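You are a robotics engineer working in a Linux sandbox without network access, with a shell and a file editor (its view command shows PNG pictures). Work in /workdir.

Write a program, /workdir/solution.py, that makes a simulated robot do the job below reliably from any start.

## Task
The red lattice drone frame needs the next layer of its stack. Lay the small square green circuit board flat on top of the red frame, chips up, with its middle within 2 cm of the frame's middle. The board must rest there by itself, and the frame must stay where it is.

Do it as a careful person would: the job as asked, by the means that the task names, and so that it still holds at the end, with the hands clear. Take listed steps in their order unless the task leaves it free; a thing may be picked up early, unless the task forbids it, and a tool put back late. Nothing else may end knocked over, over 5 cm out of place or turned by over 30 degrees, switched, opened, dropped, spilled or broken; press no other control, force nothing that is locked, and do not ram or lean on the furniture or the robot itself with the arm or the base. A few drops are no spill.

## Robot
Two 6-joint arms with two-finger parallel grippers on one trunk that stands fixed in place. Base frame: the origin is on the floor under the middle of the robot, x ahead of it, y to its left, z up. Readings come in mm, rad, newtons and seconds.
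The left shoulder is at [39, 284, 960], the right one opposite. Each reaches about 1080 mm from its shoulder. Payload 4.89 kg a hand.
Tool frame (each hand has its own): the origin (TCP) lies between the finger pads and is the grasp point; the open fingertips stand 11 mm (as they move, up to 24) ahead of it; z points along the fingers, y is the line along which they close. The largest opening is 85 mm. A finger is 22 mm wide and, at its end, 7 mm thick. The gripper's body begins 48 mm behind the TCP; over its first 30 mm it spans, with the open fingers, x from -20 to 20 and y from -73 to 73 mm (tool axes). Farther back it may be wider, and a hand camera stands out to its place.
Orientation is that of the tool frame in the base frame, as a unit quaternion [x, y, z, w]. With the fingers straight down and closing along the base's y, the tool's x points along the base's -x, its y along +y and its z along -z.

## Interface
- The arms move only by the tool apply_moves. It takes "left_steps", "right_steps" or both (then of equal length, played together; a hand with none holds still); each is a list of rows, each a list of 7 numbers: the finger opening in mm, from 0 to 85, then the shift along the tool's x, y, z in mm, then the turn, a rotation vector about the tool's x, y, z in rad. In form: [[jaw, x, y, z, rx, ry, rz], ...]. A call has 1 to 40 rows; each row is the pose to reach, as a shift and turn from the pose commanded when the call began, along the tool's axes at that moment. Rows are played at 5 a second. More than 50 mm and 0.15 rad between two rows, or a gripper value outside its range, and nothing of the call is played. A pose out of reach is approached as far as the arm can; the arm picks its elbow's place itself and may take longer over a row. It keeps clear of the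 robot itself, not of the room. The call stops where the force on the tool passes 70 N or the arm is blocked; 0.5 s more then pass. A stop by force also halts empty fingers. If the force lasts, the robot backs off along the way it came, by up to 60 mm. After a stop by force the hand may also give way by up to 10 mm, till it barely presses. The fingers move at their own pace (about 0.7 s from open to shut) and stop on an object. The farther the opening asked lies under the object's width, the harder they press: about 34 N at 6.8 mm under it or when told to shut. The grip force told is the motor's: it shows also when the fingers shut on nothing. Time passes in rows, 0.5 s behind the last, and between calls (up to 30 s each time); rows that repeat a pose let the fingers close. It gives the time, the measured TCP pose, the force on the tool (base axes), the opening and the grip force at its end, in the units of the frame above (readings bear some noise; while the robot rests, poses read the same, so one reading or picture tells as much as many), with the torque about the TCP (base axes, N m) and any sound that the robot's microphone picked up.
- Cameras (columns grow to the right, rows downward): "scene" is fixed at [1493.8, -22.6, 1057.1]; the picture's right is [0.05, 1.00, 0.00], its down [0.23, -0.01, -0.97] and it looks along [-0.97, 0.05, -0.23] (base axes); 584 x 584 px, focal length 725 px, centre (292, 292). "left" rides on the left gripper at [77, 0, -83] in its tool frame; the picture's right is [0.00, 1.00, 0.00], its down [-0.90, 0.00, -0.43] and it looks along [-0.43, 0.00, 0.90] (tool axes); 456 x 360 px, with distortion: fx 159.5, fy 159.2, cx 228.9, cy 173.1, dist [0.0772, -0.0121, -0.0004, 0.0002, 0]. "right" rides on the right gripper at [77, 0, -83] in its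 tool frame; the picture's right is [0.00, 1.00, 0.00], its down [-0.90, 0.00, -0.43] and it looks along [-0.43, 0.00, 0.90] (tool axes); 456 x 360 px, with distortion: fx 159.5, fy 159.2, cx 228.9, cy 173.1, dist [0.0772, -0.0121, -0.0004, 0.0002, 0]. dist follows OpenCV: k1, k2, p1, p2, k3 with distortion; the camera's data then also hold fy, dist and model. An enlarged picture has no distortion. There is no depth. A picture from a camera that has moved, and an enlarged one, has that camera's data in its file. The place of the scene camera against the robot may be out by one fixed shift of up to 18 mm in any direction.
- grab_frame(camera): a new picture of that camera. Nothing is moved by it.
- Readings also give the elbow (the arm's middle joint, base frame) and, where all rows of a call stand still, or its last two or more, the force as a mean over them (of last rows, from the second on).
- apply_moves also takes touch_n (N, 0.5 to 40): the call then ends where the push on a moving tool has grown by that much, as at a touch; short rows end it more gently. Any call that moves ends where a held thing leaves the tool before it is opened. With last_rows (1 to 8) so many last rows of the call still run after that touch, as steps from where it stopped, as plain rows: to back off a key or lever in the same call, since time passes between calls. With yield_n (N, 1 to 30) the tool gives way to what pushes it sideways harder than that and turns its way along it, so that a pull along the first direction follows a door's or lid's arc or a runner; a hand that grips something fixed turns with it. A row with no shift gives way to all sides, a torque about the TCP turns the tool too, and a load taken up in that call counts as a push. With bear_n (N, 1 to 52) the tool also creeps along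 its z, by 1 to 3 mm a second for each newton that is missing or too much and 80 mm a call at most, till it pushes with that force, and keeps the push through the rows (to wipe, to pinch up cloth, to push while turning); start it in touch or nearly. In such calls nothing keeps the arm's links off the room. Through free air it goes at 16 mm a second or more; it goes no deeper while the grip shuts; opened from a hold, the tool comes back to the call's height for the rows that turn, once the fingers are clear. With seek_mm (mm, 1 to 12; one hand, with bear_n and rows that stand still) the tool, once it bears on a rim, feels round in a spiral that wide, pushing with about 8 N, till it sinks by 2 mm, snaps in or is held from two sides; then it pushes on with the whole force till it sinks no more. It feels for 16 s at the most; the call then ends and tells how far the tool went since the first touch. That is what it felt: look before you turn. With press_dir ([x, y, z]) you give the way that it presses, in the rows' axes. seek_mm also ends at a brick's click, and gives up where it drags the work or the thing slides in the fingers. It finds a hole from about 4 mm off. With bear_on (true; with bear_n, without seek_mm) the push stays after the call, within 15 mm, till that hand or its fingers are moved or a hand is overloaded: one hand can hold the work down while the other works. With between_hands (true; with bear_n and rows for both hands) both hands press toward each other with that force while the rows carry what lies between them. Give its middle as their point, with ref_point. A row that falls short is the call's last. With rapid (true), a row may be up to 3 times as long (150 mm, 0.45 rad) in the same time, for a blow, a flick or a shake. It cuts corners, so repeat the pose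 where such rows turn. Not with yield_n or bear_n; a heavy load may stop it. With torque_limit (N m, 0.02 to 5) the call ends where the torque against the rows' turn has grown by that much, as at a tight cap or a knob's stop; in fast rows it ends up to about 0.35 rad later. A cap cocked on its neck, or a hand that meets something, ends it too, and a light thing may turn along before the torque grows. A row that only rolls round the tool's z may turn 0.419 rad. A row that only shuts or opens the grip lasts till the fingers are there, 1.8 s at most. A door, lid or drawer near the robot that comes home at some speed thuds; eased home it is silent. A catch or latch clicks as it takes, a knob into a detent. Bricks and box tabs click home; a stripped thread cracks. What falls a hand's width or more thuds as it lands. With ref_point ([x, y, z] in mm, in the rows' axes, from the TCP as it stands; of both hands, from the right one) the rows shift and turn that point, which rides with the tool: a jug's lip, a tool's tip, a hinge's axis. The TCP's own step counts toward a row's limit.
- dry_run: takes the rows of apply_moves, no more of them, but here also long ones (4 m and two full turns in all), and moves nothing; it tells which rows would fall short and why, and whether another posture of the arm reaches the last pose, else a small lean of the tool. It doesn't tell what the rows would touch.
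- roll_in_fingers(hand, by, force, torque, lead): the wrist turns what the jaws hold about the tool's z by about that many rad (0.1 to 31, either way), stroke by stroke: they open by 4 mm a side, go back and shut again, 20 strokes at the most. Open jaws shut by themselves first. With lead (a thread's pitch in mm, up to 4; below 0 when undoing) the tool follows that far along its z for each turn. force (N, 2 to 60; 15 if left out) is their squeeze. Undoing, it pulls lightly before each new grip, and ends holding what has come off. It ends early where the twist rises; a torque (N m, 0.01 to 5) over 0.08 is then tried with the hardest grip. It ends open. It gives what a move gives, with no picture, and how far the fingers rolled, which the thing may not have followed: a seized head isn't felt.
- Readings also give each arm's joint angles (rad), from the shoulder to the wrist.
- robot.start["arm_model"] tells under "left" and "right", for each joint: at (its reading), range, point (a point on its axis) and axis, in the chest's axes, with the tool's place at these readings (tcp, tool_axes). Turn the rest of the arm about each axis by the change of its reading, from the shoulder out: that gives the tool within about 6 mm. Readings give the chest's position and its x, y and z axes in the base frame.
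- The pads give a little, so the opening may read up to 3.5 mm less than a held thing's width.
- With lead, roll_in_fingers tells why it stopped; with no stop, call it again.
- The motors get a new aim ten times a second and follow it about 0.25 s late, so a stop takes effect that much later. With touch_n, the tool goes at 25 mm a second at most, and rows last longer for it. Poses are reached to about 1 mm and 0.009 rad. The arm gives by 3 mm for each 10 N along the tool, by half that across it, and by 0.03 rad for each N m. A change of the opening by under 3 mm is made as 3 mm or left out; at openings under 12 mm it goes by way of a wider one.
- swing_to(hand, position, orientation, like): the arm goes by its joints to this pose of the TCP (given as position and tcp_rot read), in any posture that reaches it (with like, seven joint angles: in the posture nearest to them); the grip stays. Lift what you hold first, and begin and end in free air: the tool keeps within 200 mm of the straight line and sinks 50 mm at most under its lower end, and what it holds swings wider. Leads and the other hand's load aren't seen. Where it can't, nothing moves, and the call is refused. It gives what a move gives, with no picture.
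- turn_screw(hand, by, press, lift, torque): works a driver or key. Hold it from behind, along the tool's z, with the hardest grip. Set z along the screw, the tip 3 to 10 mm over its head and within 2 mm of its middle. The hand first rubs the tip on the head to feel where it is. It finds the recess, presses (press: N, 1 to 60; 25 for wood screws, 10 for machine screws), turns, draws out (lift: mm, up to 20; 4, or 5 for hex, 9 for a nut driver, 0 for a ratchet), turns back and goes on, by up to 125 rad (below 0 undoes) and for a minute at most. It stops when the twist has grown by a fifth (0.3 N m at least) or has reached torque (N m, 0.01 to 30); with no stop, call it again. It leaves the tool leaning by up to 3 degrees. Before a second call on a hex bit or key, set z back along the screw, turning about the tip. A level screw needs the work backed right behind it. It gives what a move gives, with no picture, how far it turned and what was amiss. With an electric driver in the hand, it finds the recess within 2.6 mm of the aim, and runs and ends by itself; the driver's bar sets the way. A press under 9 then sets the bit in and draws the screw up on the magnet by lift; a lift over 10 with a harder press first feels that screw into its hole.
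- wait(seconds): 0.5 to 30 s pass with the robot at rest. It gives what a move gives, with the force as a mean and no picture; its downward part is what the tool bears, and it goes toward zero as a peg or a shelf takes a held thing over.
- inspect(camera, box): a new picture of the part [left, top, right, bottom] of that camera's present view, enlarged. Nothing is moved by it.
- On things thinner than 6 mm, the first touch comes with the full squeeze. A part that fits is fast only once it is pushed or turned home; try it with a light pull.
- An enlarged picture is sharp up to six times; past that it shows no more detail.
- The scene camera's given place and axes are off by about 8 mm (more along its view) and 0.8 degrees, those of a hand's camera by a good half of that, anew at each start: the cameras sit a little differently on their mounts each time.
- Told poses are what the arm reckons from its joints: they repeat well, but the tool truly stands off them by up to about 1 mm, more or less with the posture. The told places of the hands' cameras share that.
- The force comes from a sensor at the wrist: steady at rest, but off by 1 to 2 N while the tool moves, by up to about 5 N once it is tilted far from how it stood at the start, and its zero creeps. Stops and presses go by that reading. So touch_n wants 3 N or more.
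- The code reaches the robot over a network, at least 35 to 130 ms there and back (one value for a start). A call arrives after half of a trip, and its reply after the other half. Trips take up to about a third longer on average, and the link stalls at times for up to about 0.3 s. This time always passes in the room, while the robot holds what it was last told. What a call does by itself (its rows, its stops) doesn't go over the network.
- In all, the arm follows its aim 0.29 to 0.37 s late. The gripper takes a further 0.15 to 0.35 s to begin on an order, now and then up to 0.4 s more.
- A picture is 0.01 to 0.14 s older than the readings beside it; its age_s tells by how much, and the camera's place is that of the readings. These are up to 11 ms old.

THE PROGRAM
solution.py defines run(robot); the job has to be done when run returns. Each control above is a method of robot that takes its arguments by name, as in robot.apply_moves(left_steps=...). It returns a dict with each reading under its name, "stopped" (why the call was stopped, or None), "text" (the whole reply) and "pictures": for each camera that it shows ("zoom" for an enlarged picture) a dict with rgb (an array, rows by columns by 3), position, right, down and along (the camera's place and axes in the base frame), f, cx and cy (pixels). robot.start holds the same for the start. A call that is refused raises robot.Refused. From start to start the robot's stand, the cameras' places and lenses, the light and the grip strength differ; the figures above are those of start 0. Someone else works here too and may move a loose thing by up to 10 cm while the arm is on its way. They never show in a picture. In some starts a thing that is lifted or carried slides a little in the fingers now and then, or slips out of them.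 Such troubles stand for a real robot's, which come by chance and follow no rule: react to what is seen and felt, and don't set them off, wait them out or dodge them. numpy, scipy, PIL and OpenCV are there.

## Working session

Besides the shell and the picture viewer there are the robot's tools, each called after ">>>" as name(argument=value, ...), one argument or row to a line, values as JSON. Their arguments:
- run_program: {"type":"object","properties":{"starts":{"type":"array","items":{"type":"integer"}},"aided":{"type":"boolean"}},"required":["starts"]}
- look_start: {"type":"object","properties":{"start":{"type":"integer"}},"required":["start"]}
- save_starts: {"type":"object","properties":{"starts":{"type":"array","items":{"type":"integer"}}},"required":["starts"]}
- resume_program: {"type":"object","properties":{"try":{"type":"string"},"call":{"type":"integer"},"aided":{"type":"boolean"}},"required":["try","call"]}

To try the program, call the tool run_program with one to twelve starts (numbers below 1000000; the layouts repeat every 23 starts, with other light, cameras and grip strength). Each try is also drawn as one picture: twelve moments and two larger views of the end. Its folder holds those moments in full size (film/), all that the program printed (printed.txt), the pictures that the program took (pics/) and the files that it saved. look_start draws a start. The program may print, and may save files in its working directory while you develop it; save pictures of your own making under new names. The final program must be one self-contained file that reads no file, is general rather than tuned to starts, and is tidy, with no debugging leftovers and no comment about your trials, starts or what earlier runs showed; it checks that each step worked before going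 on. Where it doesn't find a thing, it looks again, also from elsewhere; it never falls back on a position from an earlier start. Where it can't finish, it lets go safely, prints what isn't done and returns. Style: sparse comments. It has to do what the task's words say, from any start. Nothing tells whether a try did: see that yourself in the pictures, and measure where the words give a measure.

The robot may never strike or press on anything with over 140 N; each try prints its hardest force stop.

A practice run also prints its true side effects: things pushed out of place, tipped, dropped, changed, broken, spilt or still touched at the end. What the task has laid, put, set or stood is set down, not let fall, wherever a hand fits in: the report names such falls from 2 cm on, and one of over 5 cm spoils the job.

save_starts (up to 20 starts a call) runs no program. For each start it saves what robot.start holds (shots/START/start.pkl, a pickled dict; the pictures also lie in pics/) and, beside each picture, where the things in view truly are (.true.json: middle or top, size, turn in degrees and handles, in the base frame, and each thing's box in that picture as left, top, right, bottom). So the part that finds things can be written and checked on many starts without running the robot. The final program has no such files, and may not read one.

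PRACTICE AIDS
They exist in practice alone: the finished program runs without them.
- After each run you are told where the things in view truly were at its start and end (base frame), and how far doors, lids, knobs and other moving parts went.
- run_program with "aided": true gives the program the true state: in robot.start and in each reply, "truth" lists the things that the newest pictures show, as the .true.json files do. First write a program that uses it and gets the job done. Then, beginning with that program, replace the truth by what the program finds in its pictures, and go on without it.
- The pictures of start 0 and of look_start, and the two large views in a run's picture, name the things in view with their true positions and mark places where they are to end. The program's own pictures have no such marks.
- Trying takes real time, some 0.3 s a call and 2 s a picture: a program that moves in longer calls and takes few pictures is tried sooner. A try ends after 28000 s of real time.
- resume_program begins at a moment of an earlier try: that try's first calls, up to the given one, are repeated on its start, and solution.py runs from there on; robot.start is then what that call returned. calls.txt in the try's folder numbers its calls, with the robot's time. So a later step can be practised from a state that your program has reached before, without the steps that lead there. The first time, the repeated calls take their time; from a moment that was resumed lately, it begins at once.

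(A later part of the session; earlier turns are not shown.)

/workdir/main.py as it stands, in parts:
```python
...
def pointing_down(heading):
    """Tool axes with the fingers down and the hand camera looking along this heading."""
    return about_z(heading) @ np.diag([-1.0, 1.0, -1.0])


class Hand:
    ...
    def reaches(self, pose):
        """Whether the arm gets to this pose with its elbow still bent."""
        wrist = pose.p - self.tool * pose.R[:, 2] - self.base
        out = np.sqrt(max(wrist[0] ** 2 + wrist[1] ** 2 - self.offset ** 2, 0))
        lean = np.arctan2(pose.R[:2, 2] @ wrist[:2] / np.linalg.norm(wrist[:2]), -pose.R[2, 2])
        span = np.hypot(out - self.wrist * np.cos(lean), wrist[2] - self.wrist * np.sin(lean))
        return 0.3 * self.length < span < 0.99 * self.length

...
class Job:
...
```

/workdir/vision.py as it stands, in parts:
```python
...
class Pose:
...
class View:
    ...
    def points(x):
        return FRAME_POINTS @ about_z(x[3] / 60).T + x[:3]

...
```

```bash
cd /workdir && cat main.py && cat dev.py && ls runs
```

```text
def bare_bench(view):
    """Where the picture shows smooth, bright wood and nothing on it."""
    r, g, b = view.channels()
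    wood = (r > 0.45 * np.percentile(r, 85)) & (r > g - 8) & (g > b - 8) & (r - g < 0.36 * r)
    edges = np.max([ndimage.gaussian_gradient_magnitude(c, 1.0) for c in (r, g, b)], axis=0)
    return wood & (edges < 0.035 * r)


class Setback(Exception):
    """A step did not work; the job goes on from what is seen next."""


def fingertips(opening):
    """How far the fingertips stand ahead of the TCP at this opening."""
    return np.interp(opening, [0, 30, 42, 50, 60, 70, 85], [24.1, 23.7, 22.8, 21.4, 19.1, 16.4, 11.1])


def pointing_down(heading):
    """Tool axes with the fingers down and the hand camera looking along this heading."""
    return about_z(heading) @ np.diag([-1.0, 1.0, -1.0])


class Hand:
    def __init__(self, job, side):
        self.job, self.robot, self.side = job, job.robot, side
        start = self.robot.start
        model = start["arm_model"][side]
        points, axes = np.array(model["point"], float), np.array(model["axis"], float)
        self.base = np.array(start["chest position"], float) + points[0] @ np.array(start["chest axes"], float)
        across = np.eye(3) - np.outer(axes[1], axes[1])
        self.length = sum(np.linalg.norm(across @ (points[b] - points[a])) for a, b in ((1, 3), (3, 4)))
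        self.offset = abs((points[5] - points[0]) @ axes[1])
        self.wrist = np.linalg.norm(points[6] - points[5])
        self.tool = np.linalg.norm(model["tcp"] - points[6])
        self.jaw = 85.0
        self.parked = False
        self.holding = False
        self.camera_shift = None

    @property
    def pose(self):
        last = self.job.last
        return Pose(np.array(last[self.side + "_position"], float), Rot.from_quat(last[self.side + "_tcp_rot"]).as_matrix())

    @property
    def width(self):
        return self.job.last[self.side + "_grip_width"]

    def heading_to(self, point):
        return np.arctan2(point[1] - self.base[1], point[0] - self.base[0])

    def reaches(self, pose):
        """Whether the arm gets to this pose with its elbow still bent."""
        wrist = pose.p - self.tool * pose.R[:, 2] - self.base
        out = np.sqrt(max(wrist[0] ** 2 + wrist[1] ** 2 - self.offset ** 2, 0))
        lean = np.arctan2(pose.R[:2, 2] @ wrist[:2] / np.linalg.norm(wrist[:2]), -pose.R[2, 2])
        span = np.hypot(out - self.wrist * np.cos(lean), wrist[2] - self.wrist * np.sin(lean))
        return 0.3 * self.length < span < 0.99 * self.length

    def play(self, goal, shares, jaw=None, **options):
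        """Go the given shares of the straight way to goal; tells whether the call was stopped."""
        self.jaw = self.jaw if jaw is None else float(jaw)
        self.parked = False
        way = self.pose.inv() @ goal
        step = np.r_[way.p, Rot.from_matrix(way.R).as_rotvec()]
        rows = [[self.jaw, *(step * share).tolist()] for share in shares]
        self.job.last = self.robot.apply_moves(**{self.side + "_steps": rows}, **options)
        log("play", self.side, goal.p, self.pose.p, self.width, self.job.last[self.side + "_grip_force"], self.job.last[self.side + "_force"], len(rows), self.job.last["time_s"], self.job.last["stopped"], self.job.last.get("sound"))
        if self.holding and self.width < BOARD_SIDE - 4.5:
            self.holding = False
            raise Setback("the board left the fingers")
        return self.job.last["stopped"] is not None

    def move(self, goal, jaw=None, speed=220.0):
        way = self.pose.inv() @ goal
        seconds = max(np.linalg.norm(way.p) / speed, Rot.from_matrix(way.R).magnitude() / 0.65)
        t = np.linspace(0, 1, int(np.clip(np.ceil(5 * 1.6 * seconds), 2, 38)) + 1)[1:]
        stopped = self.play(goal, [*(0.5 - 0.5 * np.cos(np.pi * t)), 1.0], jaw)
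        if stopped or np.linalg.norm(self.pose.p - goal.p) > 8:
            raise Setback(f"the {self.side} hand did not get to its place")

    def travel(self, goal, height, jaw=None, speed=220.0):
        """Go to goal, moving sideways only at or above this height."""
        here = self.pose
        if here.p[2] < height - 3:
            self.move(here.shifted((height - here.p[2]) * UP), speed=speed)
        self.move(goal.shifted(max(height - goal.p[2], 0) * UP), jaw, speed)
        if goal.p[2] < height - 0.5:
            self.move(goal, speed=speed)

    def feel(self, way):
        """Go slowly this way until something is touched; tells whether it was."""
        rows = int(np.clip(np.linalg.norm(way) / 2.5, 2, 40))
        return self.play(self.pose.shifted(way), np.linspace(0, 1, rows + 1)[1:], touch_n=4.0)

    def set_jaw(self, jaw, shift=(0, 0, 0)):
        self.play(self.pose.shifted(shift), [0.5, 1, 1, 1, 1, 1], jaw)

    def corrected(self, pic):
        view = View(pic)
        if self.camera_shift is not None:
            view.origin = view.origin + self.pose.R @ self.camera_shift
        return view

    def view(self):
        return self.corrected(self.robot.grab_frame(camera=self.side)["pictures"][self.side])

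    def zoom(self, point, radius):
        """An enlarged picture of what lies within radius of point."""
        view = View(self.robot.start["pictures"][self.side])
        mount = self.job.start_poses[self.side].inv() @ Pose(view.origin, view.axes)
        camera = self.pose @ mount
        view.origin, view.axes = camera.p, camera.R
        half = np.clip(radius * view.f / max(view.depth(point), 50.0), 20, view.size.min() / 2)
        centre = np.clip(view.project(point), half, view.size - half)
        box = [int(v) for v in np.r_[centre - half, centre + half]]
        reply = self.robot.inspect(camera=self.side, box=box)
        return self.corrected(reply["pictures"]["zoom"])

    def viewpoint(self, point, height):
        """A pose at this height, within reach, from which the camera looks at point."""
        heading = self.heading_to(point)
        ahead = np.array([np.cos(heading), np.sin(heading), 0])
        back = 0.48 * (height + 83 - point[2]) - 77
        pose = Pose(np.r_[point[:2], height] - back * ahead, pointing_down(heading))
        for _ in range(25):
            if self.reaches(pose):
                return pose
            pose = pose.shifted(-10 * ahead)
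        return None

    def look_at_board(self, near):
        return fit_board(self.zoom(near, 48), near)

    def board_in_hand(self):
        """The held board's pose in the tool frame."""
        between_tips = self.pose.apply([0, 0, fingertips(BOARD_SIDE)])
        found = self.look_at_board(between_tips)
        if found is None or np.linalg.norm(found[0].p - between_tips) > 25:
            raise Setback("the board is not seen between the fingers")
        grip = self.pose.inv() @ found[0]
        log("in hand", self.side, grip.p, np.degrees(Rot.from_matrix(np.diag([-1, 1, -1]) @ grip.R).as_euler("zyx")), found[1:])
        return grip


class Job:
    ROUNDS = 10
    CARRY = 52.0
    CLEAR = 110.0

    def __init__(self, robot):
        self.robot, self.last = robot, robot.start
        self.hands = [Hand(self, side) for side in ("left", "right")]
        self.start_poses = {hand.side: hand.pose for hand in self.hands}
        self.high = max(pose.p[2] for pose in self.start_poses.values())
        self.bench = None
        self.frame = None
        self.survey = None
        self.board_place = None

    def nearest_hand(self, point):
        return min(self.hands, key=lambda hand: flat_distance(hand.base, point))

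    def park(self, hand):
        if not hand.parked:
            place = np.r_[hand.base[:2] + [450, 60 * np.sign(hand.base[1])], self.high]
            hand.travel(Pose(place, pointing_down(0)), self.travel_height(), jaw=85)
            hand.parked = True

    def travel_height(self):
        return self.high if self.bench is None else self.bench + self.CLEAR

    def go_and_look(self, hand, point, height):
        """Bring this hand's camera over point, with the other hand out of the way."""
        pose = hand.viewpoint(point, height)
        if pose is None:
            return False
        self.park(next(other for other in self.hands if other is not hand))
        hand.travel(pose, self.travel_height(), jaw=85)
        return True

    def search_views(self):
        """Fresh pictures: first from where the cameras are, then from a sweep over the bench."""
        yield View(self.robot.grab_frame(camera="scene")["pictures"]["scene"])
        for hand in self.hands:
            yield hand.view()
        for hand in self.hands:
            for ahead, aside in ((750, 60), (850, 300), (550, 300), (550, 60)):
                point = np.array([ahead, aside * np.sign(hand.base[1]), self.high - 230])
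                if self.go_and_look(hand, point, self.high):
                    yield hand.view()

    def find_frame(self):
        for view in self.search_views():
            for place in frame_sightings(view):
                if place[2] < self.high - 60 and self.examine_frame(place):
                    return
        raise Setback("the red frame was not found")

    def examine_frame(self, place):
        for _ in range(3):
            hand = self.nearest_hand(place)
            if not self.go_and_look(hand, place, self.high if self.bench is None else self.bench + 190):
                return False
            view = hand.view()
            place = min(frame_sightings(view), key=lambda p: flat_distance(p, place), default=None)
            if place is None:
                return False
            found = fit_frame(hand.zoom(place, 110), place, 24, keep_height=False)
            if found is not None:
                log("frame", found[0].p, np.degrees(found[0].yaw), found[1:])
                self.frame, self.survey = found[0], view
                self.bench = self.frame.p[2] if self.bench is None else self.bench
                return True
        return False

    def seat_poses(self, hand, grip):
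        """Tool poses that hold the board diagonally on the rails, the easiest first."""
        seat = np.r_[self.frame.apply(SEAT)[:2], self.bench + SEAT[2]]
        poses = [Pose(seat, about_z(self.frame.yaw + np.pi / 4 + k * np.pi / 2)) @ grip.inv() for k in range(4)]
        return self.comfortable(hand, poses)

    def comfortable(self, hand, poses):
        def twist(pose):
            return abs(wrap(pose.yaw + np.pi - hand.heading_to(pose.p)))

        return sorted((pose for pose in poses if twist(pose) < 1.9 and hand.reaches(pose.shifted(40 * UP))), key=twist)

    def hand_for(self, place):
        """The hand nearest to the frame if it reaches this place, else the nearest one."""
        hand = self.nearest_hand(self.frame.p)
        return hand if hand.reaches(Pose(place + 70 * UP, pointing_down(0))) else self.nearest_hand(place)

    def find_board(self):
        if self.board_place is not None:
            found = self.examine_board(self.board_place)
            if found is not None:
                return found
        for view in self.search_views():
            for place in board_sightings(view, self.bench):
                found = self.examine_board(place)
                if found is not None:
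                    return found
        raise Setback("the green board was not found")

    def examine_board(self, place):
        for _ in range(3):
            hand = self.hand_for(place)
            if not self.go_and_look(hand, place, self.bench + 130):
                return None
            aim = place
            place = min(board_sightings(hand.view(), self.bench), key=lambda p: flat_distance(p, aim), default=None)
            if place is None or flat_distance(place, aim) > 200:
                return None
            found = hand.look_at_board(place)
            if found is not None:
                log("board", hand.side, found[0].p, np.degrees([found[0].yaw, found[0].tilt]), found[1:])
                place = self.board_place = found[0].p
                if self.hand_for(place) is hand:
                    return hand, found[0], found[1]
        return None

    def grasp_poses(self, board, opening):
        """Tool poses with the fingertips level with the board's underside, on either pair of edges."""
        if board.tilt < np.radians(6):
            board = Pose(board.p, about_z(board.yaw))
        return [board @ Pose(fingertips(opening) * UP, pointing_down(k * np.pi / 2)) for k in range(4)]

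    def pick(self, hand, board):
        calibrated = hand.camera_shift is not None
        opening, doubt = (56.0, 4.0) if calibrated else (68.0, 14.0)
        view = hand.view()
        bare = bare_bench(view).astype(np.float32)
        tips = np.array([(x, s * (opening / 2 + y), fingertips(opening))
                         for x in range(-14, 15, 4) for y in range(-2, 13, 3) for s in (-1, 1)])
        options = self.comfortable(hand, self.grasp_poses(board, opening))
        if not options:
            raise Setback("the board is out of reach")
        log("bare", [(np.degrees(p.yaw).round(), view.sample(bare, p.apply(tips)).mean().round(2)) for p in options])
        grasp = max(enumerate(options), key=lambda o: view.sample(bare, o[1].apply(tips)).mean() - 0.12 * o[0])[1]

        standoff = doubt + 12
        hand.travel(grasp.shifted(-standoff * grasp.R[:, 2]), self.bench + 90, jaw=opening)
        for _ in range(4):
            found = hand.look_at_board(board.p)
            if found is None or np.linalg.norm(found[0].p - board.p) > 15:
                raise Setback("the board is no longer where it was seen")
            board = found[0]
            grasp = max(self.grasp_poses(board, opening), key=lambda pose: np.trace(pose.R.T @ grasp.R))
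            error = hand.pose.inv() @ grasp
            log("pregrasp", board.p, np.degrees([board.yaw, board.tilt]), error.p, found[1:])
            if np.linalg.norm(error.p[:2]) < 2 and Rot.from_matrix(error.R).magnitude() < 0.06:
                break
            hand.move(grasp.shifted(-standoff * grasp.R[:, 2]))

        touched = hand.feel(grasp.p + doubt * grasp.R[:, 2] - hand.pose.p)
        if touched and (hand.pose.inv() @ grasp).p[2] > doubt:
            raise Setback("a finger met something beside the board")
        growth = fingertips(BOARD_SIDE) - fingertips(opening)
        hand.set_jaw(BOARD_SIDE - 7, -(growth - 0.5) * grasp.R[:, 2])
        if abs(hand.width - BOARD_SIDE) > 4:
            raise Setback("the fingers did not close on the board's edges")
        grip = hand.board_in_hand()
        hand.holding = True
        if touched and board.tilt < np.radians(6) and abs(board.p[2] - self.bench) < 20:
            if not calibrated:
                hand.camera_shift = np.array([0, -grip.p[1], fingertips(BOARD_SIDE) - grip.p[2]])
                self.bench = hand.pose.p[2] - fingertips(BOARD_SIDE)
        hand.move(hand.pose.shifted(max(self.bench + self.CARRY + fingertips(BOARD_SIDE) - hand.pose.p[2], 10) * UP), speed=100)

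    def level_grip(self, hand):
        """The held board's pose in the tool frame, with a lean that is only noise taken out."""
        grip = hand.board_in_hand()
        square = Pose(grip.p, np.diag([-1.0, 1.0, -1.0]) @ grip.R)
        if square.tilt < np.radians(4):
            grip = Pose(grip.p, np.diag([-1.0, 1.0, -1.0]) @ about_z(np.pi / 2 * round(square.yaw / (np.pi / 2))))
        return grip

    def carry(self, hand, goal):
        hand.travel(goal, self.bench + self.CARRY + fingertips(BOARD_SIDE), speed=160)

    def bare_spot(self, board):
        """A free place on the bench that both hands reach, with a short way from the board to the frame."""
        grid = np.stack(np.meshgrid(np.arange(300, 1100, 5.0), np.arange(-500, 500, 5.0), [self.bench]), -1)[:, :, 0]
        bare = self.survey.sample(ndimage.minimum_filter(bare_bench(self.survey), 3).astype(np.float32), grid) > 0.5
        room = 5 * ndimage.distance_transform_edt(bare)
        cost = (np.linalg.norm(grid - board.p, axis=2) + np.linalg.norm(grid - self.frame.p, axis=2)
                - 8 * np.minimum(room, 65))
        for place in grid[room > 42][np.argsort(cost[room > 42])]:
            if all(hand.reaches(Pose(place + 130 * UP, pointing_down(0))) for hand in self.hands):
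                return place
        raise Setback("no free place on the bench is within reach of both hands")

    def set_down(self, hand, goal, doubt):
        """Lower the board until it is borne at goal, let go and draw back."""
        touched = hand.feel(goal.p - doubt * UP - hand.pose.p)
        log("set down", hand.pose.p - goal.p, touched)
        if not touched or hand.pose.p[2] > goal.p[2] + doubt:
            raise Setback("the board did not come to rest at the height expected")
        hand.holding = False
        hand.set_jaw(58)
        hand.move(hand.pose.shifted(60 * UP), speed=120)

    def set_aside(self, hand, spot):
        grip = self.level_grip(hand)
        turn = wrap(hand.heading_to(spot) - np.pi - hand.pose.yaw)
        goal = Pose(spot, about_z((hand.pose @ grip).yaw + np.clip(turn, -0.6, 0.6))) @ grip.inv()
        self.carry(hand, goal.shifted(14 * UP))
        self.board_place = spot
        self.set_down(hand, goal, 7)

    def lay(self, hand):
        """Bring the board over the rails, line it up by sight and set it down."""
        for _ in range(8):
            grip = self.level_grip(hand)
            goal = self.seat_poses(hand, grip)[0]
            if flat_distance(goal.p, hand.pose.p) > 1.5 or abs(wrap(goal.yaw - hand.pose.yaw)) > 0.05:
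                self.carry(hand, goal.shifted((self.CARRY - SEAT[2]) * UP))
            near = np.r_[self.frame.p[:2], self.bench]
            view = hand.zoom(near, 120)
            found = fit_frame(view, near, 16, keep_height=True) or fit_frame(view, near, 110, keep_height=True)
            if found is None:
                raise Setback("the frame is not seen under the board")
            self.frame = found[0]
            log("frame", found[0].p, np.degrees(found[0].yaw), found[1:])
            goal = self.seat_poses(hand, grip)[0]
            if flat_distance(goal.p, hand.pose.p) < 2 and abs(wrap(goal.yaw - hand.pose.yaw)) < 0.06:
                self.board_place = self.frame.apply(SEAT)
                self.set_down(hand, goal, 6)
                return
        raise Setback("the board could not be lined up with the frame")

    def seated(self, hand, board, chips_up):
        """Whether the board lies flat on top of the frame, chips up and near its middle."""
        if not chips_up or board.tilt > np.radians(10) or flat_distance(board.p, self.frame.p) > 120:
            return False
        near = np.r_[self.frame.p[:2], self.bench]
        found = fit_frame(hand.zoom(near, 115), near, 24, keep_height=False)
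        if found is None:
            return False
        self.frame = found[0]
        offset = self.frame.inv().apply(board.p)
        log("seated", offset, np.degrees(board.tilt), self.frame.p)
        return np.linalg.norm(offset[:2]) < 15 and abs(offset[2] - SEAT[2]) < 8

    def step(self):
        """Take the board one stage further; tells whether it was found lying where it belongs."""
        if self.frame is None:
            self.find_frame()
        hand, board, chips_up = self.find_board()
        if self.seated(hand, board, chips_up):
            return True
        if not chips_up:
            raise Setback("the board lies chips down")
        spot = self.bare_spot(board)
        log("spot", spot)
        self.pick(hand, board)
        if self.seat_poses(hand, self.level_grip(hand)):
            self.lay(hand)
        else:
            self.set_aside(hand, spot)
        return False

    def recover(self):
        for hand in self.hands:
            if hand.holding:
                self.set_aside(hand, self.bare_spot(hand.pose))
            elif not hand.parked and self.bench is not None and hand.pose.p[2] < self.travel_height():
                self.board_place = np.r_[hand.pose.p[:2], self.bench]
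                hand.set_jaw(max(hand.width, 56))
                hand.move(hand.pose.shifted((self.travel_height() - hand.pose.p[2]) * UP))

    def run(self):
        for _ in range(self.ROUNDS):
            try:
                if self.step():
                    print("Done: the board lies on top of the frame.")
                    break
            except Setback as setback:
                print("Setback:", setback)
                self.recover()
        else:
            print("Not done: the board does not lie on the frame.")
        for hand in self.hands:
            self.park(hand)


def run(robot):
    Job(robot).run()


np.set_printoptions(precision=1, suppress=True, linewidth=200)
def log(*a):
    print(*[np.round(x, 2) if isinstance(x, (float, np.floating)) else x for x in a])

class Spy:
    def __init__(s, robot):
        s._r = robot; s.start = robot.start; s.Refused = robot.Refused; s.rec = []; s.seen = {}
        s.note(robot.start)
    def note(s, r):
        for t in r.get('truth') or []:
            if t['name'] in ('speed controller board', 'red printed frame'):
                v = (t['centre'], t['yaw'], t['tilt'], t['foot_top_z'])
                if s.seen.get(t['name']) != v:
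                    s.seen[t['name']] = v; print('    TRUTH', t['name'][:5], *v)
    def __getattr__(s, name):
        f = getattr(s._r, name)
        def g(**k):
            r = f(**k); s.note(r)
            s.rec.append((name, k, {a: b for a, b in r.items() if a != 'truth'}, dict(s.seen)))
            if name == 'apply_moves':
                for line in r['text'].splitlines():
                    if not line.startswith(('time_s', 'left_', 'right_', 'chest', 'left joints', 'right joints', 'stopped')): print('    TEXT', line)
            return r
        return g

_run = run
def run(robot):
    import pickle
    spy = Spy(robot)
    try:
        _run(spy)
    finally:
        pickle.dump(spy.rec, open('rec.pkl', 'wb'))
002_start1
004_start1
005_start4
006_start0
007_start1
007_start10
007_start11
007_start12
007_start2
007_start3
007_start4
007_start5
007_start6
007_start7
007_start8
007_start9
```

View /workdir/start0/pics/000_scene.png

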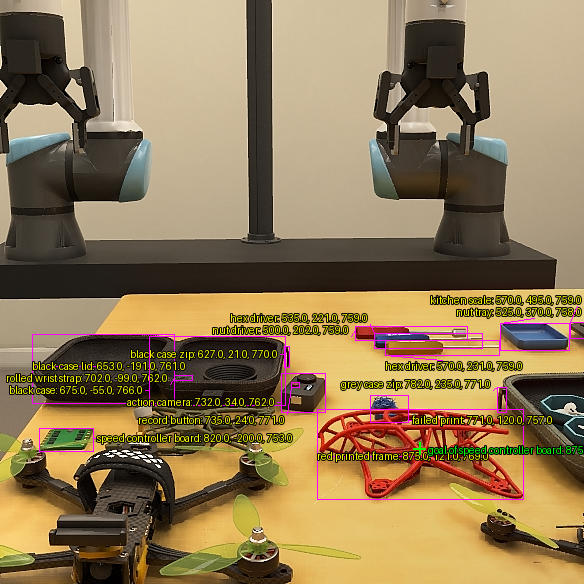

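```bash
cd /workdir && python -c "
import pickle,numpy as np
s=pickle.load(open('shots/0/start.pkl','rb'))
m=s['arm_model']['left']
for k,v in m.items(): print(k,v)
print(s.keys())
"; ls runs/007_start12; cat runs/007_start12/printed.txt | head -120
```

```text
at [0.15167, 0.0274, 0.0, 1.86506, 1.89194, 1.57097, 0.15149]
range [[-2.96706, 2.96706], [-1.65806, 1.95477], [0.0, 0.0], [0.03491, 2.86234], [-1.15192, 4.76475], [-2.96706, 2.96706], [-3.05433, 3.05433]]
point [[60.0, 420.0, 0.0], [39.1, 283.6, 0.0], [39.1, 283.6, 0.0], [70.5, 411.3, 424.8], [438.1, 355.1, 300.9], [418.9, 229.6, 300.9], [517.7, 214.5, 200.8]]
axis [[0.0, 0.0, -1.0], [0.1511, 0.9885, 0.0], [0.0, 0.0, 0.0], [0.1511, 0.9885, 0.0], [-0.1511, -0.9885, 0.0], [0.9885, -0.1511, -0.0006], [0.0006, -0.0002, 1.0]]
slides [False, False, False, False, False, False, False]
tcp [517.6, 214.5, 58.8]
tool_axes [[-1.0, 0.0002, 0.0006], [0.0002, 1.0, 0.0002], [-0.0006, 0.0002, -1.0]]
dict_keys(['stopped', 'text', 'time_s', 'left_position', 'left_tcp_rot', 'left_force', 'left_moment', 'left_grip_width', 'left_grip_force', 'left_joint angles', 'left_elbow', 'right_position', 'right_tcp_rot', 'right_force', 'right_moment', 'right_grip_width', 'right_grip_force', 'right_joint angles', 'right_elbow', 'chest position', 'chest axes', 'pictures', 'arm_model'])
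calls.txt
film
film.png
pics
printed.txt
rec.pkl
solution.py
    TRUTH speed [820.0, -200.0, 753.0] 0.0 0 [750.0, 756.0]
    TRUTH red p [875.0, 121.0, 769.0] 0.0 0 [749.0, 790.0]
play right [ 547.1 -238.5 1024.2] [ 546.8 -238.  1023.5] 85.2 0.0 [-0.1, 0.4, -0.4] 4 1.5 None None
play right [ 510.  -479.8 1024.2] [ 510.1 -479.7 1024.8] 85.2 0.1 [-0.2, 0.5, 0.1] 10 4.1 None None
play left [ 787.7  128.8 1024.2] [ 787.5  128.7 1024.5] 85.2 0.0 [0.2, 0.4, -0.3] 10 6.7 None None
frame [870.8 122.6 751.2] -0.05 (np.float64(1.0), np.float64(1.0))
play left [ 510.   480.2 1024.2] [ 511.3  480.5 1022.2] 85.2 0.1 [0.2, 0.7, -0.3] 18 11.3 None None
play right [ 797.8 -225.7  881.2] [ 797.5 -226.1  881.1] 85.2 0.1 [-0.1, 0.3, -0.1] 16 15.2 None None
board right [ 823.1 -199.8  752. ] [0.4 1.2] (True, np.float64(0.28153002238554437))
spot [675.  135.  751.2]
bare [(np.float64(-180.0), np.float32(1.0)), (np.float64(-90.0), np.float32(1.0)), (np.float64(90.0), np.float32(1.0))]
play right [ 823.1 -199.8  841.2] [ 823.6 -199.5  840.9] 68.0 0.0 [-0.2, 0.6, -0.1] 5 17.1 None None
play right [ 823.1 -199.8  795. ] [ 823.4 -199.8  795.6] 68.4 0.1 [-0.2, 0.4, 0.2] 3 18.3 None None
pregrasp [ 821.8 -201.   755.1] [0.2 0.9] [ 1.6 -1.3 23.6] (True, np.float64(0.30912303798312724))
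play right [ 821.8 -201.   798. ] [ 821.7 -200.9  797.8] 68.4 0.2 [0.0, 0.4, 0.0] 3 19.7 None None
pregrasp [ 821.8 -201.2  754.9] [0.1 0.9] [-0.2 -0.2 26. ] (True, np.float64(0.3001009252927902))
play right [ 821.8 -201.2  757.8] [ 821.7 -200.9  766.5] 68.4 0.1 [-0.2, -0.3, 1.4] 15 23.2 stopped in row 14 (right hand): the force on the tool changed by as much as was asked; the commanded pose now lies on the row's line, as far along as the tool got None
    TRUTH speed [820.0, -201.0, 753.0] 0.0 0 [750.0, 756.0]
play right [ 821.7 -200.9  771.9] [ 821.6 -201.5  772.1] 42.0 28.8 [-0.2, 0.2, -0.1] 6 25.6 None None
in hand right [-0.1 -1.  16.7] [-0.2  0.9 -0.3] (True, np.float64(0.3134331987891202))
    TRUTH speed [820.0, -202.0, 805.0] 0.0 0 [802.0, 808.0]
play right [ 821.6 -201.5  824.1] [ 821.4 -201.6  824.2] 42.0 28.8 [0.1, 0.0, -0.4] 6 27.6 None None
in hand right [-0.4  0.2 23.2] [ 0.1 -0.3 -0.1] (True, np.float64(0.3065606311026833))
in hand right [-0.4  0.2 23.2] [-0.1 -0.1 -0.2] (True, np.float64(0.30104550401628655))
    TRUTH speed [674.0, 134.0, 804.0] 34.0 1 [801.0, 807.0]
play right [674.8 134.7 824.1] [675.4 135.4 823.4] 42.0 28.6 [0.0, 0.3, -0.5] 20 32.5 None None
    TRUTH speed [673.0, 133.0, 769.0] 35.0 0 [766.0, 772.0]
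play right [674.8 134.7 788.4] [675.  134.6 788.5] 42.0 29.2 [-0.1, 0.3, 0.0] 3 33.8 None None
    TRUTH speed [664.0, 145.0, 753.0] 39.0 0 [750.0, 756.0]
play right [674.8 134.7 767.4] [675.3 134.7 776.7] 31.2 0.1 [0.3, 0.4, -0.1] 8 35.0 stopped in row 5 (right hand): the held thing left the tool; the commanded pose is now the measured one None
Setback: the board left the fingers
play right [675.3 134.7 776.7] [675.4 134.7 776.7] 56.0 0.1 [0.1, 0.4, 0.3] 6 37.0 None None
play right [675.4 134.7 859.3] [675.  134.9 859.5] 56.0 0.0 [0.0, 0.6, -0.6] 5 38.7 None None
play right [ 510.  -479.8 1024.2] [ 510.9 -480.2 1024.1] 85.2 0.0 [0.2, 0.4, -0.1] 25 44.3 None None
play left [652.4 145.3 879.3] [651.7 145.1 879.1] 85.2 0.0 [0.4, 1.5, 0.2] 16 48.1 None None
board left [660.  148.4 751.6] [-141.2    2.2] (True, np.float64(0.25462434699985814))
spot [675.  145.  749.3]
bare [(np.float64(129.0), np.float32(1.0)), (np.float64(-141.0), np.float32(1.0))]
play left [660.  148.4 839.3] [659.9 148.5 839.3] 68.4 0.1 [-1.0, -0.3, 0.3] 7 50.4 None None
play left [660.  148.4 794.5] [660.7 148.4 794.8] 68.4 0.1 [-0.1, 0.0, -0.6] 3 51.7 None None
pregrasp [661.1 150.2 753.6] [-140.8    0.3] [ 1.3  1.4 24.3] (True, np.float64(0.2456327308513152))
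play left [661.1 150.2 756.5] [661.4 149.9 765.8] 68.4 0.2 [-0.1, 0.8, 0.6] 15 55.0 stopped in row 13 (left hand): the force on the tool changed by as much as was asked; the commanded pose now lies on the row's line, as far along as the tool got None
    TRUTH speed [665.0, 145.0, 753.0] 39.0 0 [750.0, 756.0]
play left [661.4 149.9 771.2] [661.3 149.6 771.5] 42.0 28.8 [-0.2, 0.7, -0.2] 6 57.4 None None
in hand left [ 0.3  0.7 17.3] [-90.4   2.3   0.3] (True, np.float64(0.2823829832369043))
    TRUTH speed [665.0, 145.0, 804.0] 39.0 3 [800.0, 808.0]
play left [661.3 149.6 823.5] [661.  150.  823.4] 42.0 28.5 [-0.1, 0.4, -0.4] 6 59.4 None None
in hand left [-0.  -0.1 23.5] [-90.2   5.3   0.3] (True, np.float64(0.3127591752685686))
in hand left [-0.  -0.1 23.6] [89.8  5.2  0.2] (True, np.float64(0.31470398144650047))
    TRUTH speed [870.0, 122.0, 806.0] 45.0 2 [802.0, 809.0]
play left [864.4 127.3 824.2] [864.3 127.  824.3] 42.0 28.6 [-0.3, 0.4, 0.1] 12 62.8 None None
    TRUTH speed [870.0, 122.0, 806.0] 45.0 2 [802.0, 810.0]
frame [870.8 123.8 746.8] -0.1 (np.float64(0.9818181818181818), np.float64(0.5749128919860628))
    TRUTH speed [870.0, 123.0, 792.0] 45.0 2 [788.0, 796.0]
play left [864.4 128.5 806.2] [864.9 128.3 810.6] 42.0 29.3 [0.0, 0.6, -0.3] 7 65.2 stopped in row 7 (left hand): the force on the tool changed by as much as was asked; the commanded pose now lies on the row's line, as far along as the tool got None
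set down [ 0.5 -0.2 -1.6] True
    TRUTH speed [870.0, 123.0, 791.0] 45.0 1 [788.0, 795.0]
play left [864.9 128.3 810.6] [864.9 128.3 810.6] 57.6 0.0 [-0.3, 0.8, 0.0] 6 67.4 None None
play left [864.9 128.3 870.6] [864.2 128.4 870.1] 57.6 0.1 [0.2, 0.6, -0.2] 5 69.0 None None
play left [859.3 129.2 878.7] [859.1 128.7 878.7] 85.2 0.0 [-0.1, 0.3, -0.2] 7 71.0 None None
board left [865.3 125.3 784.9] [-135.3    1.3] (True, np.float64(0.2811256464118568))
seated [-4.5  3.3 38.4] 1.31 [869.7 122.  746.5]
Done: the board lies on top of the frame.
play left [ 510.   480.2 1024.2] [ 508.9  479.2 1024.7] 85.2 0.0 [-0.6, 0.5, -0.2] 20 76.1 None None
```

```bash
cd /workdir && python - <<'EOF'
s=open('main.py').read()
s=s.replace('''        self.wrist = np.linalg.norm(points[6] - points[5])
        self.tool = np.linalg.norm(model["tcp"] - points[6])
''','''        self.tool = (model["tcp"] - points[5]) @ model["tool_axes"][2]
        self.wrist = np.linalg.norm(np.cross(model["tcp"] - points[5], model["tool_axes"][2]))
''')
open('main.py','w').write(s)
EOF
cat > dev.py <<'EOF'


np.set_printoptions(precision=1, suppress=True, linewidth=200)
_LOG = open('log.txt', 'w')
def log(*a):
    print(*[np.round(x, 2) if isinstance(x, (float, np.floating)) else x for x in a], file=_LOG, flush=True)

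class Spy:
    def __init__(s, robot):
        s._r = robot; s.start = robot.start; s.Refused = robot.Refused; s.rec = []; s.seen = {}
        s.note(robot.start)
    def note(s, r):
        for t in r.get('truth') or []:
            v = (t.get('centre'), t.get('yaw'), t.get('tilt'), t.get('foot_top_z'))
            key = t['name']
            if key in ('speed controller board', 'red printed frame'):
                if s.seen.get(key) != v:
                    s.seen[key] = v; log('    TRUTH', key[:5], *v)
    def __getattr__(s, name):
        f = getattr(s._r, name)
        def g(**k):
            r = f(**k); s.note(r)
            s.rec.append((name, k, {a: b for a, b in r.items() if a != 'truth'}, dict(s.seen)))
            if name == 'apply_moves':
                for line in r['text'].splitlines():
                    if not line.startswith(('time_s', 'left_', 'right_', 'chest', 'left joints', 'right joints', 'stopped')): log('    TEXT', line)
            return r
        return g

_run = run
_print = print
def print(*a, **k):
    _print(*a, **k)
    if 'file' not in k: _print('PRINT', *a, file=_LOG, flush=True)
def run(robot):
    import pickle
    spy = Spy(robot)
    try:
        _run(spy)
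    finally:
        pickle.dump(spy.rec, open('rec.pkl', 'wb'))
EOF
cat vision.py main.py dev.py > solution.py
mkdir -p /tmp/t && cd /tmp/t && python - <<'EOF'
import sys,pickle,numpy as np
sys.path.insert(0,'/workdir')
import solution as S
class R: pass
for n in (0,1,2,5):
    r=R(); r.start=pickle.load(open(f'/workdir/shots/{n}/start.pkl','rb'))
    j=S.Job(r)
    for h in j.hands:
        print(n,h.side,h.base,h.length,h.offset,h.tool,h.wrist)
        print([max(d for d in range(500,1100) if h.reaches(S.Pose(h.base*[1,1,0]+[d,0,z],S.pointing_down(0)))) for z in (770,820,860,900,1020)])
EOF
```

```text
0 left [ 60.1 420.1 959.9] 816.9309300600833 133.98061 242.03775999999996 99.99930083268787
[916, 912, 906, 898, 860]
0 right [  60.1 -419.9  959.9] 817.0173184412115 133.98798000000002 242.07045000000002 100.01651793074231
[917, 912, 906, 898, 860]
1 left [ 60.  420.1 960. ] 817.0604246526077 134.02074000000002 242.06004000000001 99.99809003188814
[917, 912, 906, 898, 860]
1 right [  60.  -419.9  960. ] 817.0712926888356 134.03356 241.99944000000002 99.98885566175761
[917, 912, 906, 898, 860]
2 left [ 60.  419.9 960. ] 817.0291476629343 134.03109999999998 242.01252000000002 100.05801086597914
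[917, 912, 906, 898, 860]
2 right [  60.  -420.1  960. ] 816.9644762726512 134.00823 242.12491 100.0462384918739
[917, 912, 906, 898, 860]
5 left [ 60.  419.9 960. ] 817.0756925578953 134.00631 242.0296 99.95307403124228
[917, 912, 906, 898, 860]
5 right [  60.  -420.1  960. ] 817.0460347626545 133.95708 242.03952 100.00765836531528
[917, 912, 906, 898, 860]
```

>>> run_program(
  starts=[2,5,7,8,9,10,11,13,14,15,16,17],
  aided=true,
)

```text
start 2: the program ran to its end; ended at 79 s after 51 calls; force stops 0; side effects: none; picture: runs/008_start2/film.png
truly, at the start (base frame, mm): speed controller board middle [820.0, -150.0, 753.0], turned 0.0 degrees; red printed frame middle [875.0, 171.0, 769.0], turned 0.0 degrees; hex driver middle [570.0, 281.0, 759.0], turned 88.0 degrees; hex driver middle [535.0, 271.0, 759.0], turned 92.0 degrees; nut driver middle [500.0, 252.0, 759.0], turned 86.0 degrees; nut tray middle [525.0, 420.0, 758.0], turned 0.0 degrees; black case zip middle [627.0, 71.0, 770.0], slid to 0.0 (shut 0.0, open 98.0); grey case zip middle [782.0, 285.0, 771.0], slid to -0.0 (shut 0.0, open 143.0); failed print middle [771.0, 170.0, 757.0], turned 0.0 degrees; action camera middle [732.0, 84.0, 762.0], turned -20.0 degrees; kitchen scale tare button middle [508.0, 503.0, 769.0], slid to -0.0 (shut 0.0, open 2.0); rear right ducted propeller middle [846.0, 331.0, 780.0], turned to 0.0 degrees (shut 0.0, open 360.0); kitchen scale middle [570.0, 545.0, 759.0], turned -90.0 degrees; black case middle [675.0, -5.0, 766.0], turned -6.0 degrees; lens hood middle [704.0, 4.0, 765.0], turned -6.0 degrees; rear left ducted propeller middle [847.0, 410.0, 780.0], turned to 0.0 degrees (shut 0.0, open 360.0)
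truly, at the end (base frame, mm): speed controller board middle [871.0, 172.0, 791.0], turned 45.0 degrees; red printed frame middle [875.0, 171.0, 769.0], turned 0.0 degrees; nut tray middle [525.0, 420.0, 758.0], turned 0.0 degrees; kitchen scale middle [570.0, 545.0, 759.0], turned -90.0 degrees; flight battery middle [595.0, 680.0, 765.0], turned 90.0 degrees; flight battery middle [525.0, 700.0, 765.0], turned 90.0 degrees; hex driver middle [570.0, 281.0, 759.0], turned 88.0 degrees; hex driver middle [535.0, 271.0, 759.0], turned 92.0 degrees; nut driver middle [500.0, 252.0, 759.0], turned 86.0 degrees; flight battery middle [665.0, 720.0, 765.0], turned 90.0 degrees; grey case zip middle [782.0, 285.0, 771.0], slid to -0.0 (shut 0.0, open 143.0); rear left ducted propeller middle [847.0, 410.0, 780.0], turned to 0.0 degrees (shut 0.0, open 360.0); grey case lid middle [851.0, 557.0, 760.0], turned to 180.0 degrees (shut 0.0, open 180.0); rear right ducted propeller middle [846.0, 331.0, 780.0], turned to 0.0 degrees (shut 0.0, open 360.0); grey case middle [853.0, 378.0, 767.0], turned 1.0 degrees; black case lid middle [653.0, -141.0, 761.0], turned to 180.0 degrees (shut 0.0, open 180.0)
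truly, parts that move: black case zip slides from 0 (shut) to 98 (open) mm: 0 at the start, 0 to 0 on the way, 0 at the end; grey case zip slides from 0 (shut) to 143 (open) mm: -0 at the start, -0 to -0 on the way, -0 at the end; kitchen scale tare button slides from 0 (shut) to 2 (open) mm: -0 at the start, -0 to -0 on the way, -0 at the end; rear right ducted propeller turns from 0 (shut) to 360 (open) degrees: 0 at the start, 0 to 0 on the way, 0 at the end; rear left ducted propeller turns from 0 (shut) to 360 (open) degrees: 0 at the start, 0 to 0 on the way, 0 at the end; front right ducted propeller turns from 0 (shut) to 360 (open) degrees: 0 at the start, 0 to 0 on the way, 0 at the end; rear left motor turns from 0 (shut) to 360 (open) degrees: -0 at the start, -0 to -0 on the way, -0 at the end; front left yellow propeller turns from 0 (shut) to 360 (open) degrees: 0 at the start, 0 to 0 on the way, 0 at the end
Done: the board lies on top of the frame.

start 5: the program ran to its end; ended at 82 s after 54 calls; force stops 0; side effects: none; picture: runs/008_start5/film.png
truly, at the start (base frame, mm): speed controller board middle [820.0, -150.0, 753.0], turned 0.0 degrees; red printed frame middle [875.0, 171.0, 769.0], turned 0.0 degrees; hex driver middle [570.0, 281.0, 759.0], turned 88.0 degrees; grey case zip middle [782.0, 285.0, 771.0], slid to -0.0 (shut 0.0, open 143.0); hex driver middle [535.0, 271.0, 759.0], turned 92.0 degrees; failed print middle [771.0, 170.0, 757.0], turned 0.0 degrees; black case zip middle [627.0, 71.0, 770.0], slid to 0.0 (shut 0.0, open 98.0); nut driver middle [500.0, 252.0, 759.0], turned 86.0 degrees; action camera middle [732.0, 84.0, 762.0], turned -20.0 degrees; rear right ducted propeller middle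 [846.0, 331.0, 780.0], turned to 0.0 degrees (shut 0.0, open 360.0); nut tray middle [525.0, 420.0, 758.0], turned 0.0 degrees; black case lid middle [653.0, -141.0, 761.0], turned to 180.0 degrees (shut 0.0, open 180.0); lens hood middle [704.0, 4.0, 765.0], turned -6.0 degrees; grey case middle [853.0, 378.0, 767.0], turned 1.0 degrees; rear left ducted propeller middle [847.0, 410.0, 780.0], turned to 0.0 degrees (shut 0.0, open 360.0); ducted mini drone middle [869.0, 370.0, 783.0], turned -1.0 degrees
truly, at the end (base frame, mm): speed controller board middle [870.0, 172.0, 791.0], turned 45.0 degrees; red printed frame middle [875.0, 171.0, 769.0], turned 0.0 degrees; nut tray middle [525.0, 420.0, 758.0], turned 0.0 degrees; kitchen scale middle [570.0, 545.0, 759.0], turned -90.0 degrees; flight battery middle [595.0, 680.0, 765.0], turned 90.0 degrees; flight battery middle [525.0, 700.0, 765.0], turned 90.0 degrees; hex driver middle [570.0, 281.0, 759.0], turned 88.0 degrees; hex driver middle [535.0, 271.0, 759.0], turned 92.0 degrees; nut driver middle [500.0, 252.0, 759.0], turned 86.0 degrees; flight battery middle [665.0, 720.0, 765.0], turned 90.0 degrees; grey case zip middle [782.0, 285.0, 771.0], slid to -0.0 (shut 0.0, open 143.0); rear left ducted propeller middle [847.0, 410.0, 780.0], turned to 0.0 degrees (shut 0.0, open 360.0); grey case lid middle [851.0, 557.0, 760.0], turned to 180.0 degrees (shut 0.0, open 180.0); rear right ducted propeller middle [846.0, 331.0, 780.0], turned to 0.0 degrees (shut 0.0, open 360.0); grey case middle [853.0, 378.0, 767.0], turned 1.0 degrees
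truly, parts that move: grey case zip slides from 0 (shut) to 143 (open) mm: -0 at the start, -0 to -0 on the way, -0 at the end; black case zip slides from 0 (shut) to 98 (open) mm: 0 at the start, 0 to 0 on the way, 0 at the end; rear right ducted propeller turns from 0 (shut) to 360 (open) degrees: 0 at the start, 0 to 0 on the way, 0 at the end; black case lid turns from 0 (shut) to 180 (open) degrees: 180 at the start, 180 to 180 on the way, 180 at the end; rear left ducted propeller turns from 0 (shut) to 360 (open) degrees: 0 at the start, 0 to 0 on the way, 0 at the end; front right ducted propeller turns from 0 (shut) to 360 (open) degrees: 0 at the start, 0 to 0 on the way, 0 at the end; front left ducted propeller turns from 0 (shut) to 360 (open) degrees: 0 at the start, 0 to 0 on the way, 0 at the end; rear right motor turns from 0 (shut) to 360 (open) degrees: 0 at the start, 0 to 0 on the way, 0 at the end
Done: the board lies on top of the frame.

start 7: the program ran to its end; ended at 89 s after 59 calls; force stops 0; side effects: none; picture: runs/008_start7/film.png
truly, at the start (base frame, mm): speed controller board middle [820.0, -100.0, 753.0], turned 0.0 degrees; red printed frame middle [875.0, 221.0, 769.0], turned 0.0 degrees; grey case zip middle [782.0, 335.0, 771.0], slid to -0.0 (shut 0.0, open 143.0); black case lid middle [653.0, -91.0, 761.0], turned to 180.0 degrees (shut 0.0, open 180.0); hex driver middle [570.0, 331.0, 759.0], turned 88.0 degrees; rear right ducted propeller middle [846.0, 381.0, 780.0], turned to 0.0 degrees (shut 0.0, open 360.0); hex driver middle [535.0, 321.0, 759.0], turned 92.0 degrees; rear left ducted propeller middle [847.0, 460.0, 780.0], turned to 0.0 degrees (shut 0.0, open 360.0); failed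 print middle [771.0, 220.0, 757.0], turned 0.0 degrees; ducted mini drone middle [869.0, 420.0, 783.0], turned -1.0 degrees; grey case middle [853.0, 428.0, 767.0], turned 1.0 degrees; nut tray middle [525.0, 470.0, 758.0], turned 0.0 degrees; front right ducted propeller middle [901.0, 381.0, 780.0], turned to 0.0 degrees (shut 0.0, open 360.0); nut driver middle [500.0, 302.0, 759.0], turned 86.0 degrees; front left ducted propeller middle [901.0, 459.0, 780.0], turned to 0.0 degrees (shut 0.0, open 360.0); rolled wrist strap middle [702.0, 1.0, 762.0], turned -6.0 degrees
truly, at the end (base frame, mm): speed controller board middle [870.0, 222.0, 791.0], turned 46.0 degrees; red printed frame middle [875.0, 221.0, 769.0], turned 0.0 degrees; nut tray middle [525.0, 470.0, 758.0], turned 0.0 degrees; kitchen scale middle [570.0, 595.0, 759.0], turned -90.0 degrees; hex driver middle [570.0, 331.0, 759.0], turned 88.0 degrees; hex driver middle [535.0, 321.0, 759.0], turned 92.0 degrees; nut driver middle [500.0, 302.0, 759.0], turned 86.0 degrees; flight battery middle [595.0, 730.0, 765.0], turned 90.0 degrees; flight battery middle [525.0, 750.0, 765.0], turned 90.0 degrees; grey case zip middle [782.0, 335.0, 771.0], slid to -0.0 (shut 0.0, open 143.0); rear left ducted propeller middle [847.0, 460.0, 780.0], turned to 0.0 degrees (shut 0.0, open 360.0); flight battery middle [665.0, 770.0, 765.0], turned 90.0 degrees; rear right ducted propeller middle [846.0, 381.0, 780.0], turned to 0.0 degrees (shut 0.0, open 360.0); grey case middle [853.0, 428.0, 767.0], turned 1.0 degrees; ducted mini drone middle [869.0, 420.0, 783.0], turned -1.0 degrees; grey case lid middle [851.0, 607.0, 760.0], turned to 180.0 degrees (shut 0.0, open 180.0)
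truly, parts that move: grey case zip slides from 0 (shut) to 143 (open) mm: -0 at the start, -0 to -0 on the way, -0 at the end; black case lid turns from 0 (shut) to 180 (open) degrees: 180 at the start, 180 to 180 on the way, 180 at the end; rear right ducted propeller turns from 0 (shut) to 360 (open) degrees: 0 at the start, 0 to 0 on the way, 0 at the end; rear left ducted propeller turns from 0 (shut) to 360 (open) degrees: 0 at the start, 0 to 0 on the way, 0 at the end; front right ducted propeller turns from 0 (shut) to 360 (open) degrees: 0 at the start, 0 to 0 on the way, 0 at the end; front left ducted propeller turns from 0 (shut) to 360 (open) degrees: 0 at the start, 0 to 0 on the way, 0 at the end; black case zip slides from 0 (shut) to 98 (open) mm: 0 at the start, 0 to 0 on the way, 0 at the end; rear left motor turns from 0 (shut) to 360 (open) degrees: -0 at the start, -0 to -0 on the way, -0 at the end
Done: the board lies on top of the frame.

start 8: the program ran to its end; ended at 80 s after 55 calls; force stops 0; side effects: none; picture: runs/008_start8/film.png
truly, at the start (base frame, mm): speed controller board middle [820.0, -150.0, 753.0], turned 0.0 degrees; red printed frame middle [875.0, 171.0, 769.0], turned 0.0 degrees; hex driver middle [570.0, 281.0, 759.0], turned 88.0 degrees; hex driver middle [535.0, 271.0, 759.0], turned 92.0 degrees; nut driver middle [500.0, 252.0, 759.0], turned 86.0 degrees; black case lid middle [653.0, -141.0, 761.0], turned to 180.0 degrees (shut 0.0, open 180.0); nut tray middle [525.0, 420.0, 758.0], turned 0.0 degrees; black case zip middle [627.0, 71.0, 770.0], slid to 0.0 (shut 0.0, open 98.0); propeller nut middle [907.0, -159.0, 787.0], turned 0.0 degrees; clockwise green propeller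 middle [917.0, -154.0, 780.0], turned 0.0 degrees; rear right motor middle [907.0, -159.0, 772.0], turned to 0.0 degrees (shut 0.0, open 360.0); grey case zip middle [782.0, 285.0, 771.0], slid to -0.0 (shut 0.0, open 143.0); kitchen scale tare button middle [508.0, 503.0, 769.0], slid to -0.0 (shut 0.0, open 2.0); failed print middle [771.0, 170.0, 757.0], turned 0.0 degrees; rolled wrist strap middle [702.0, -49.0, 762.0], turned -6.0 degrees; action camera middle [732.0, 84.0, 762.0], turned -20.0 degrees
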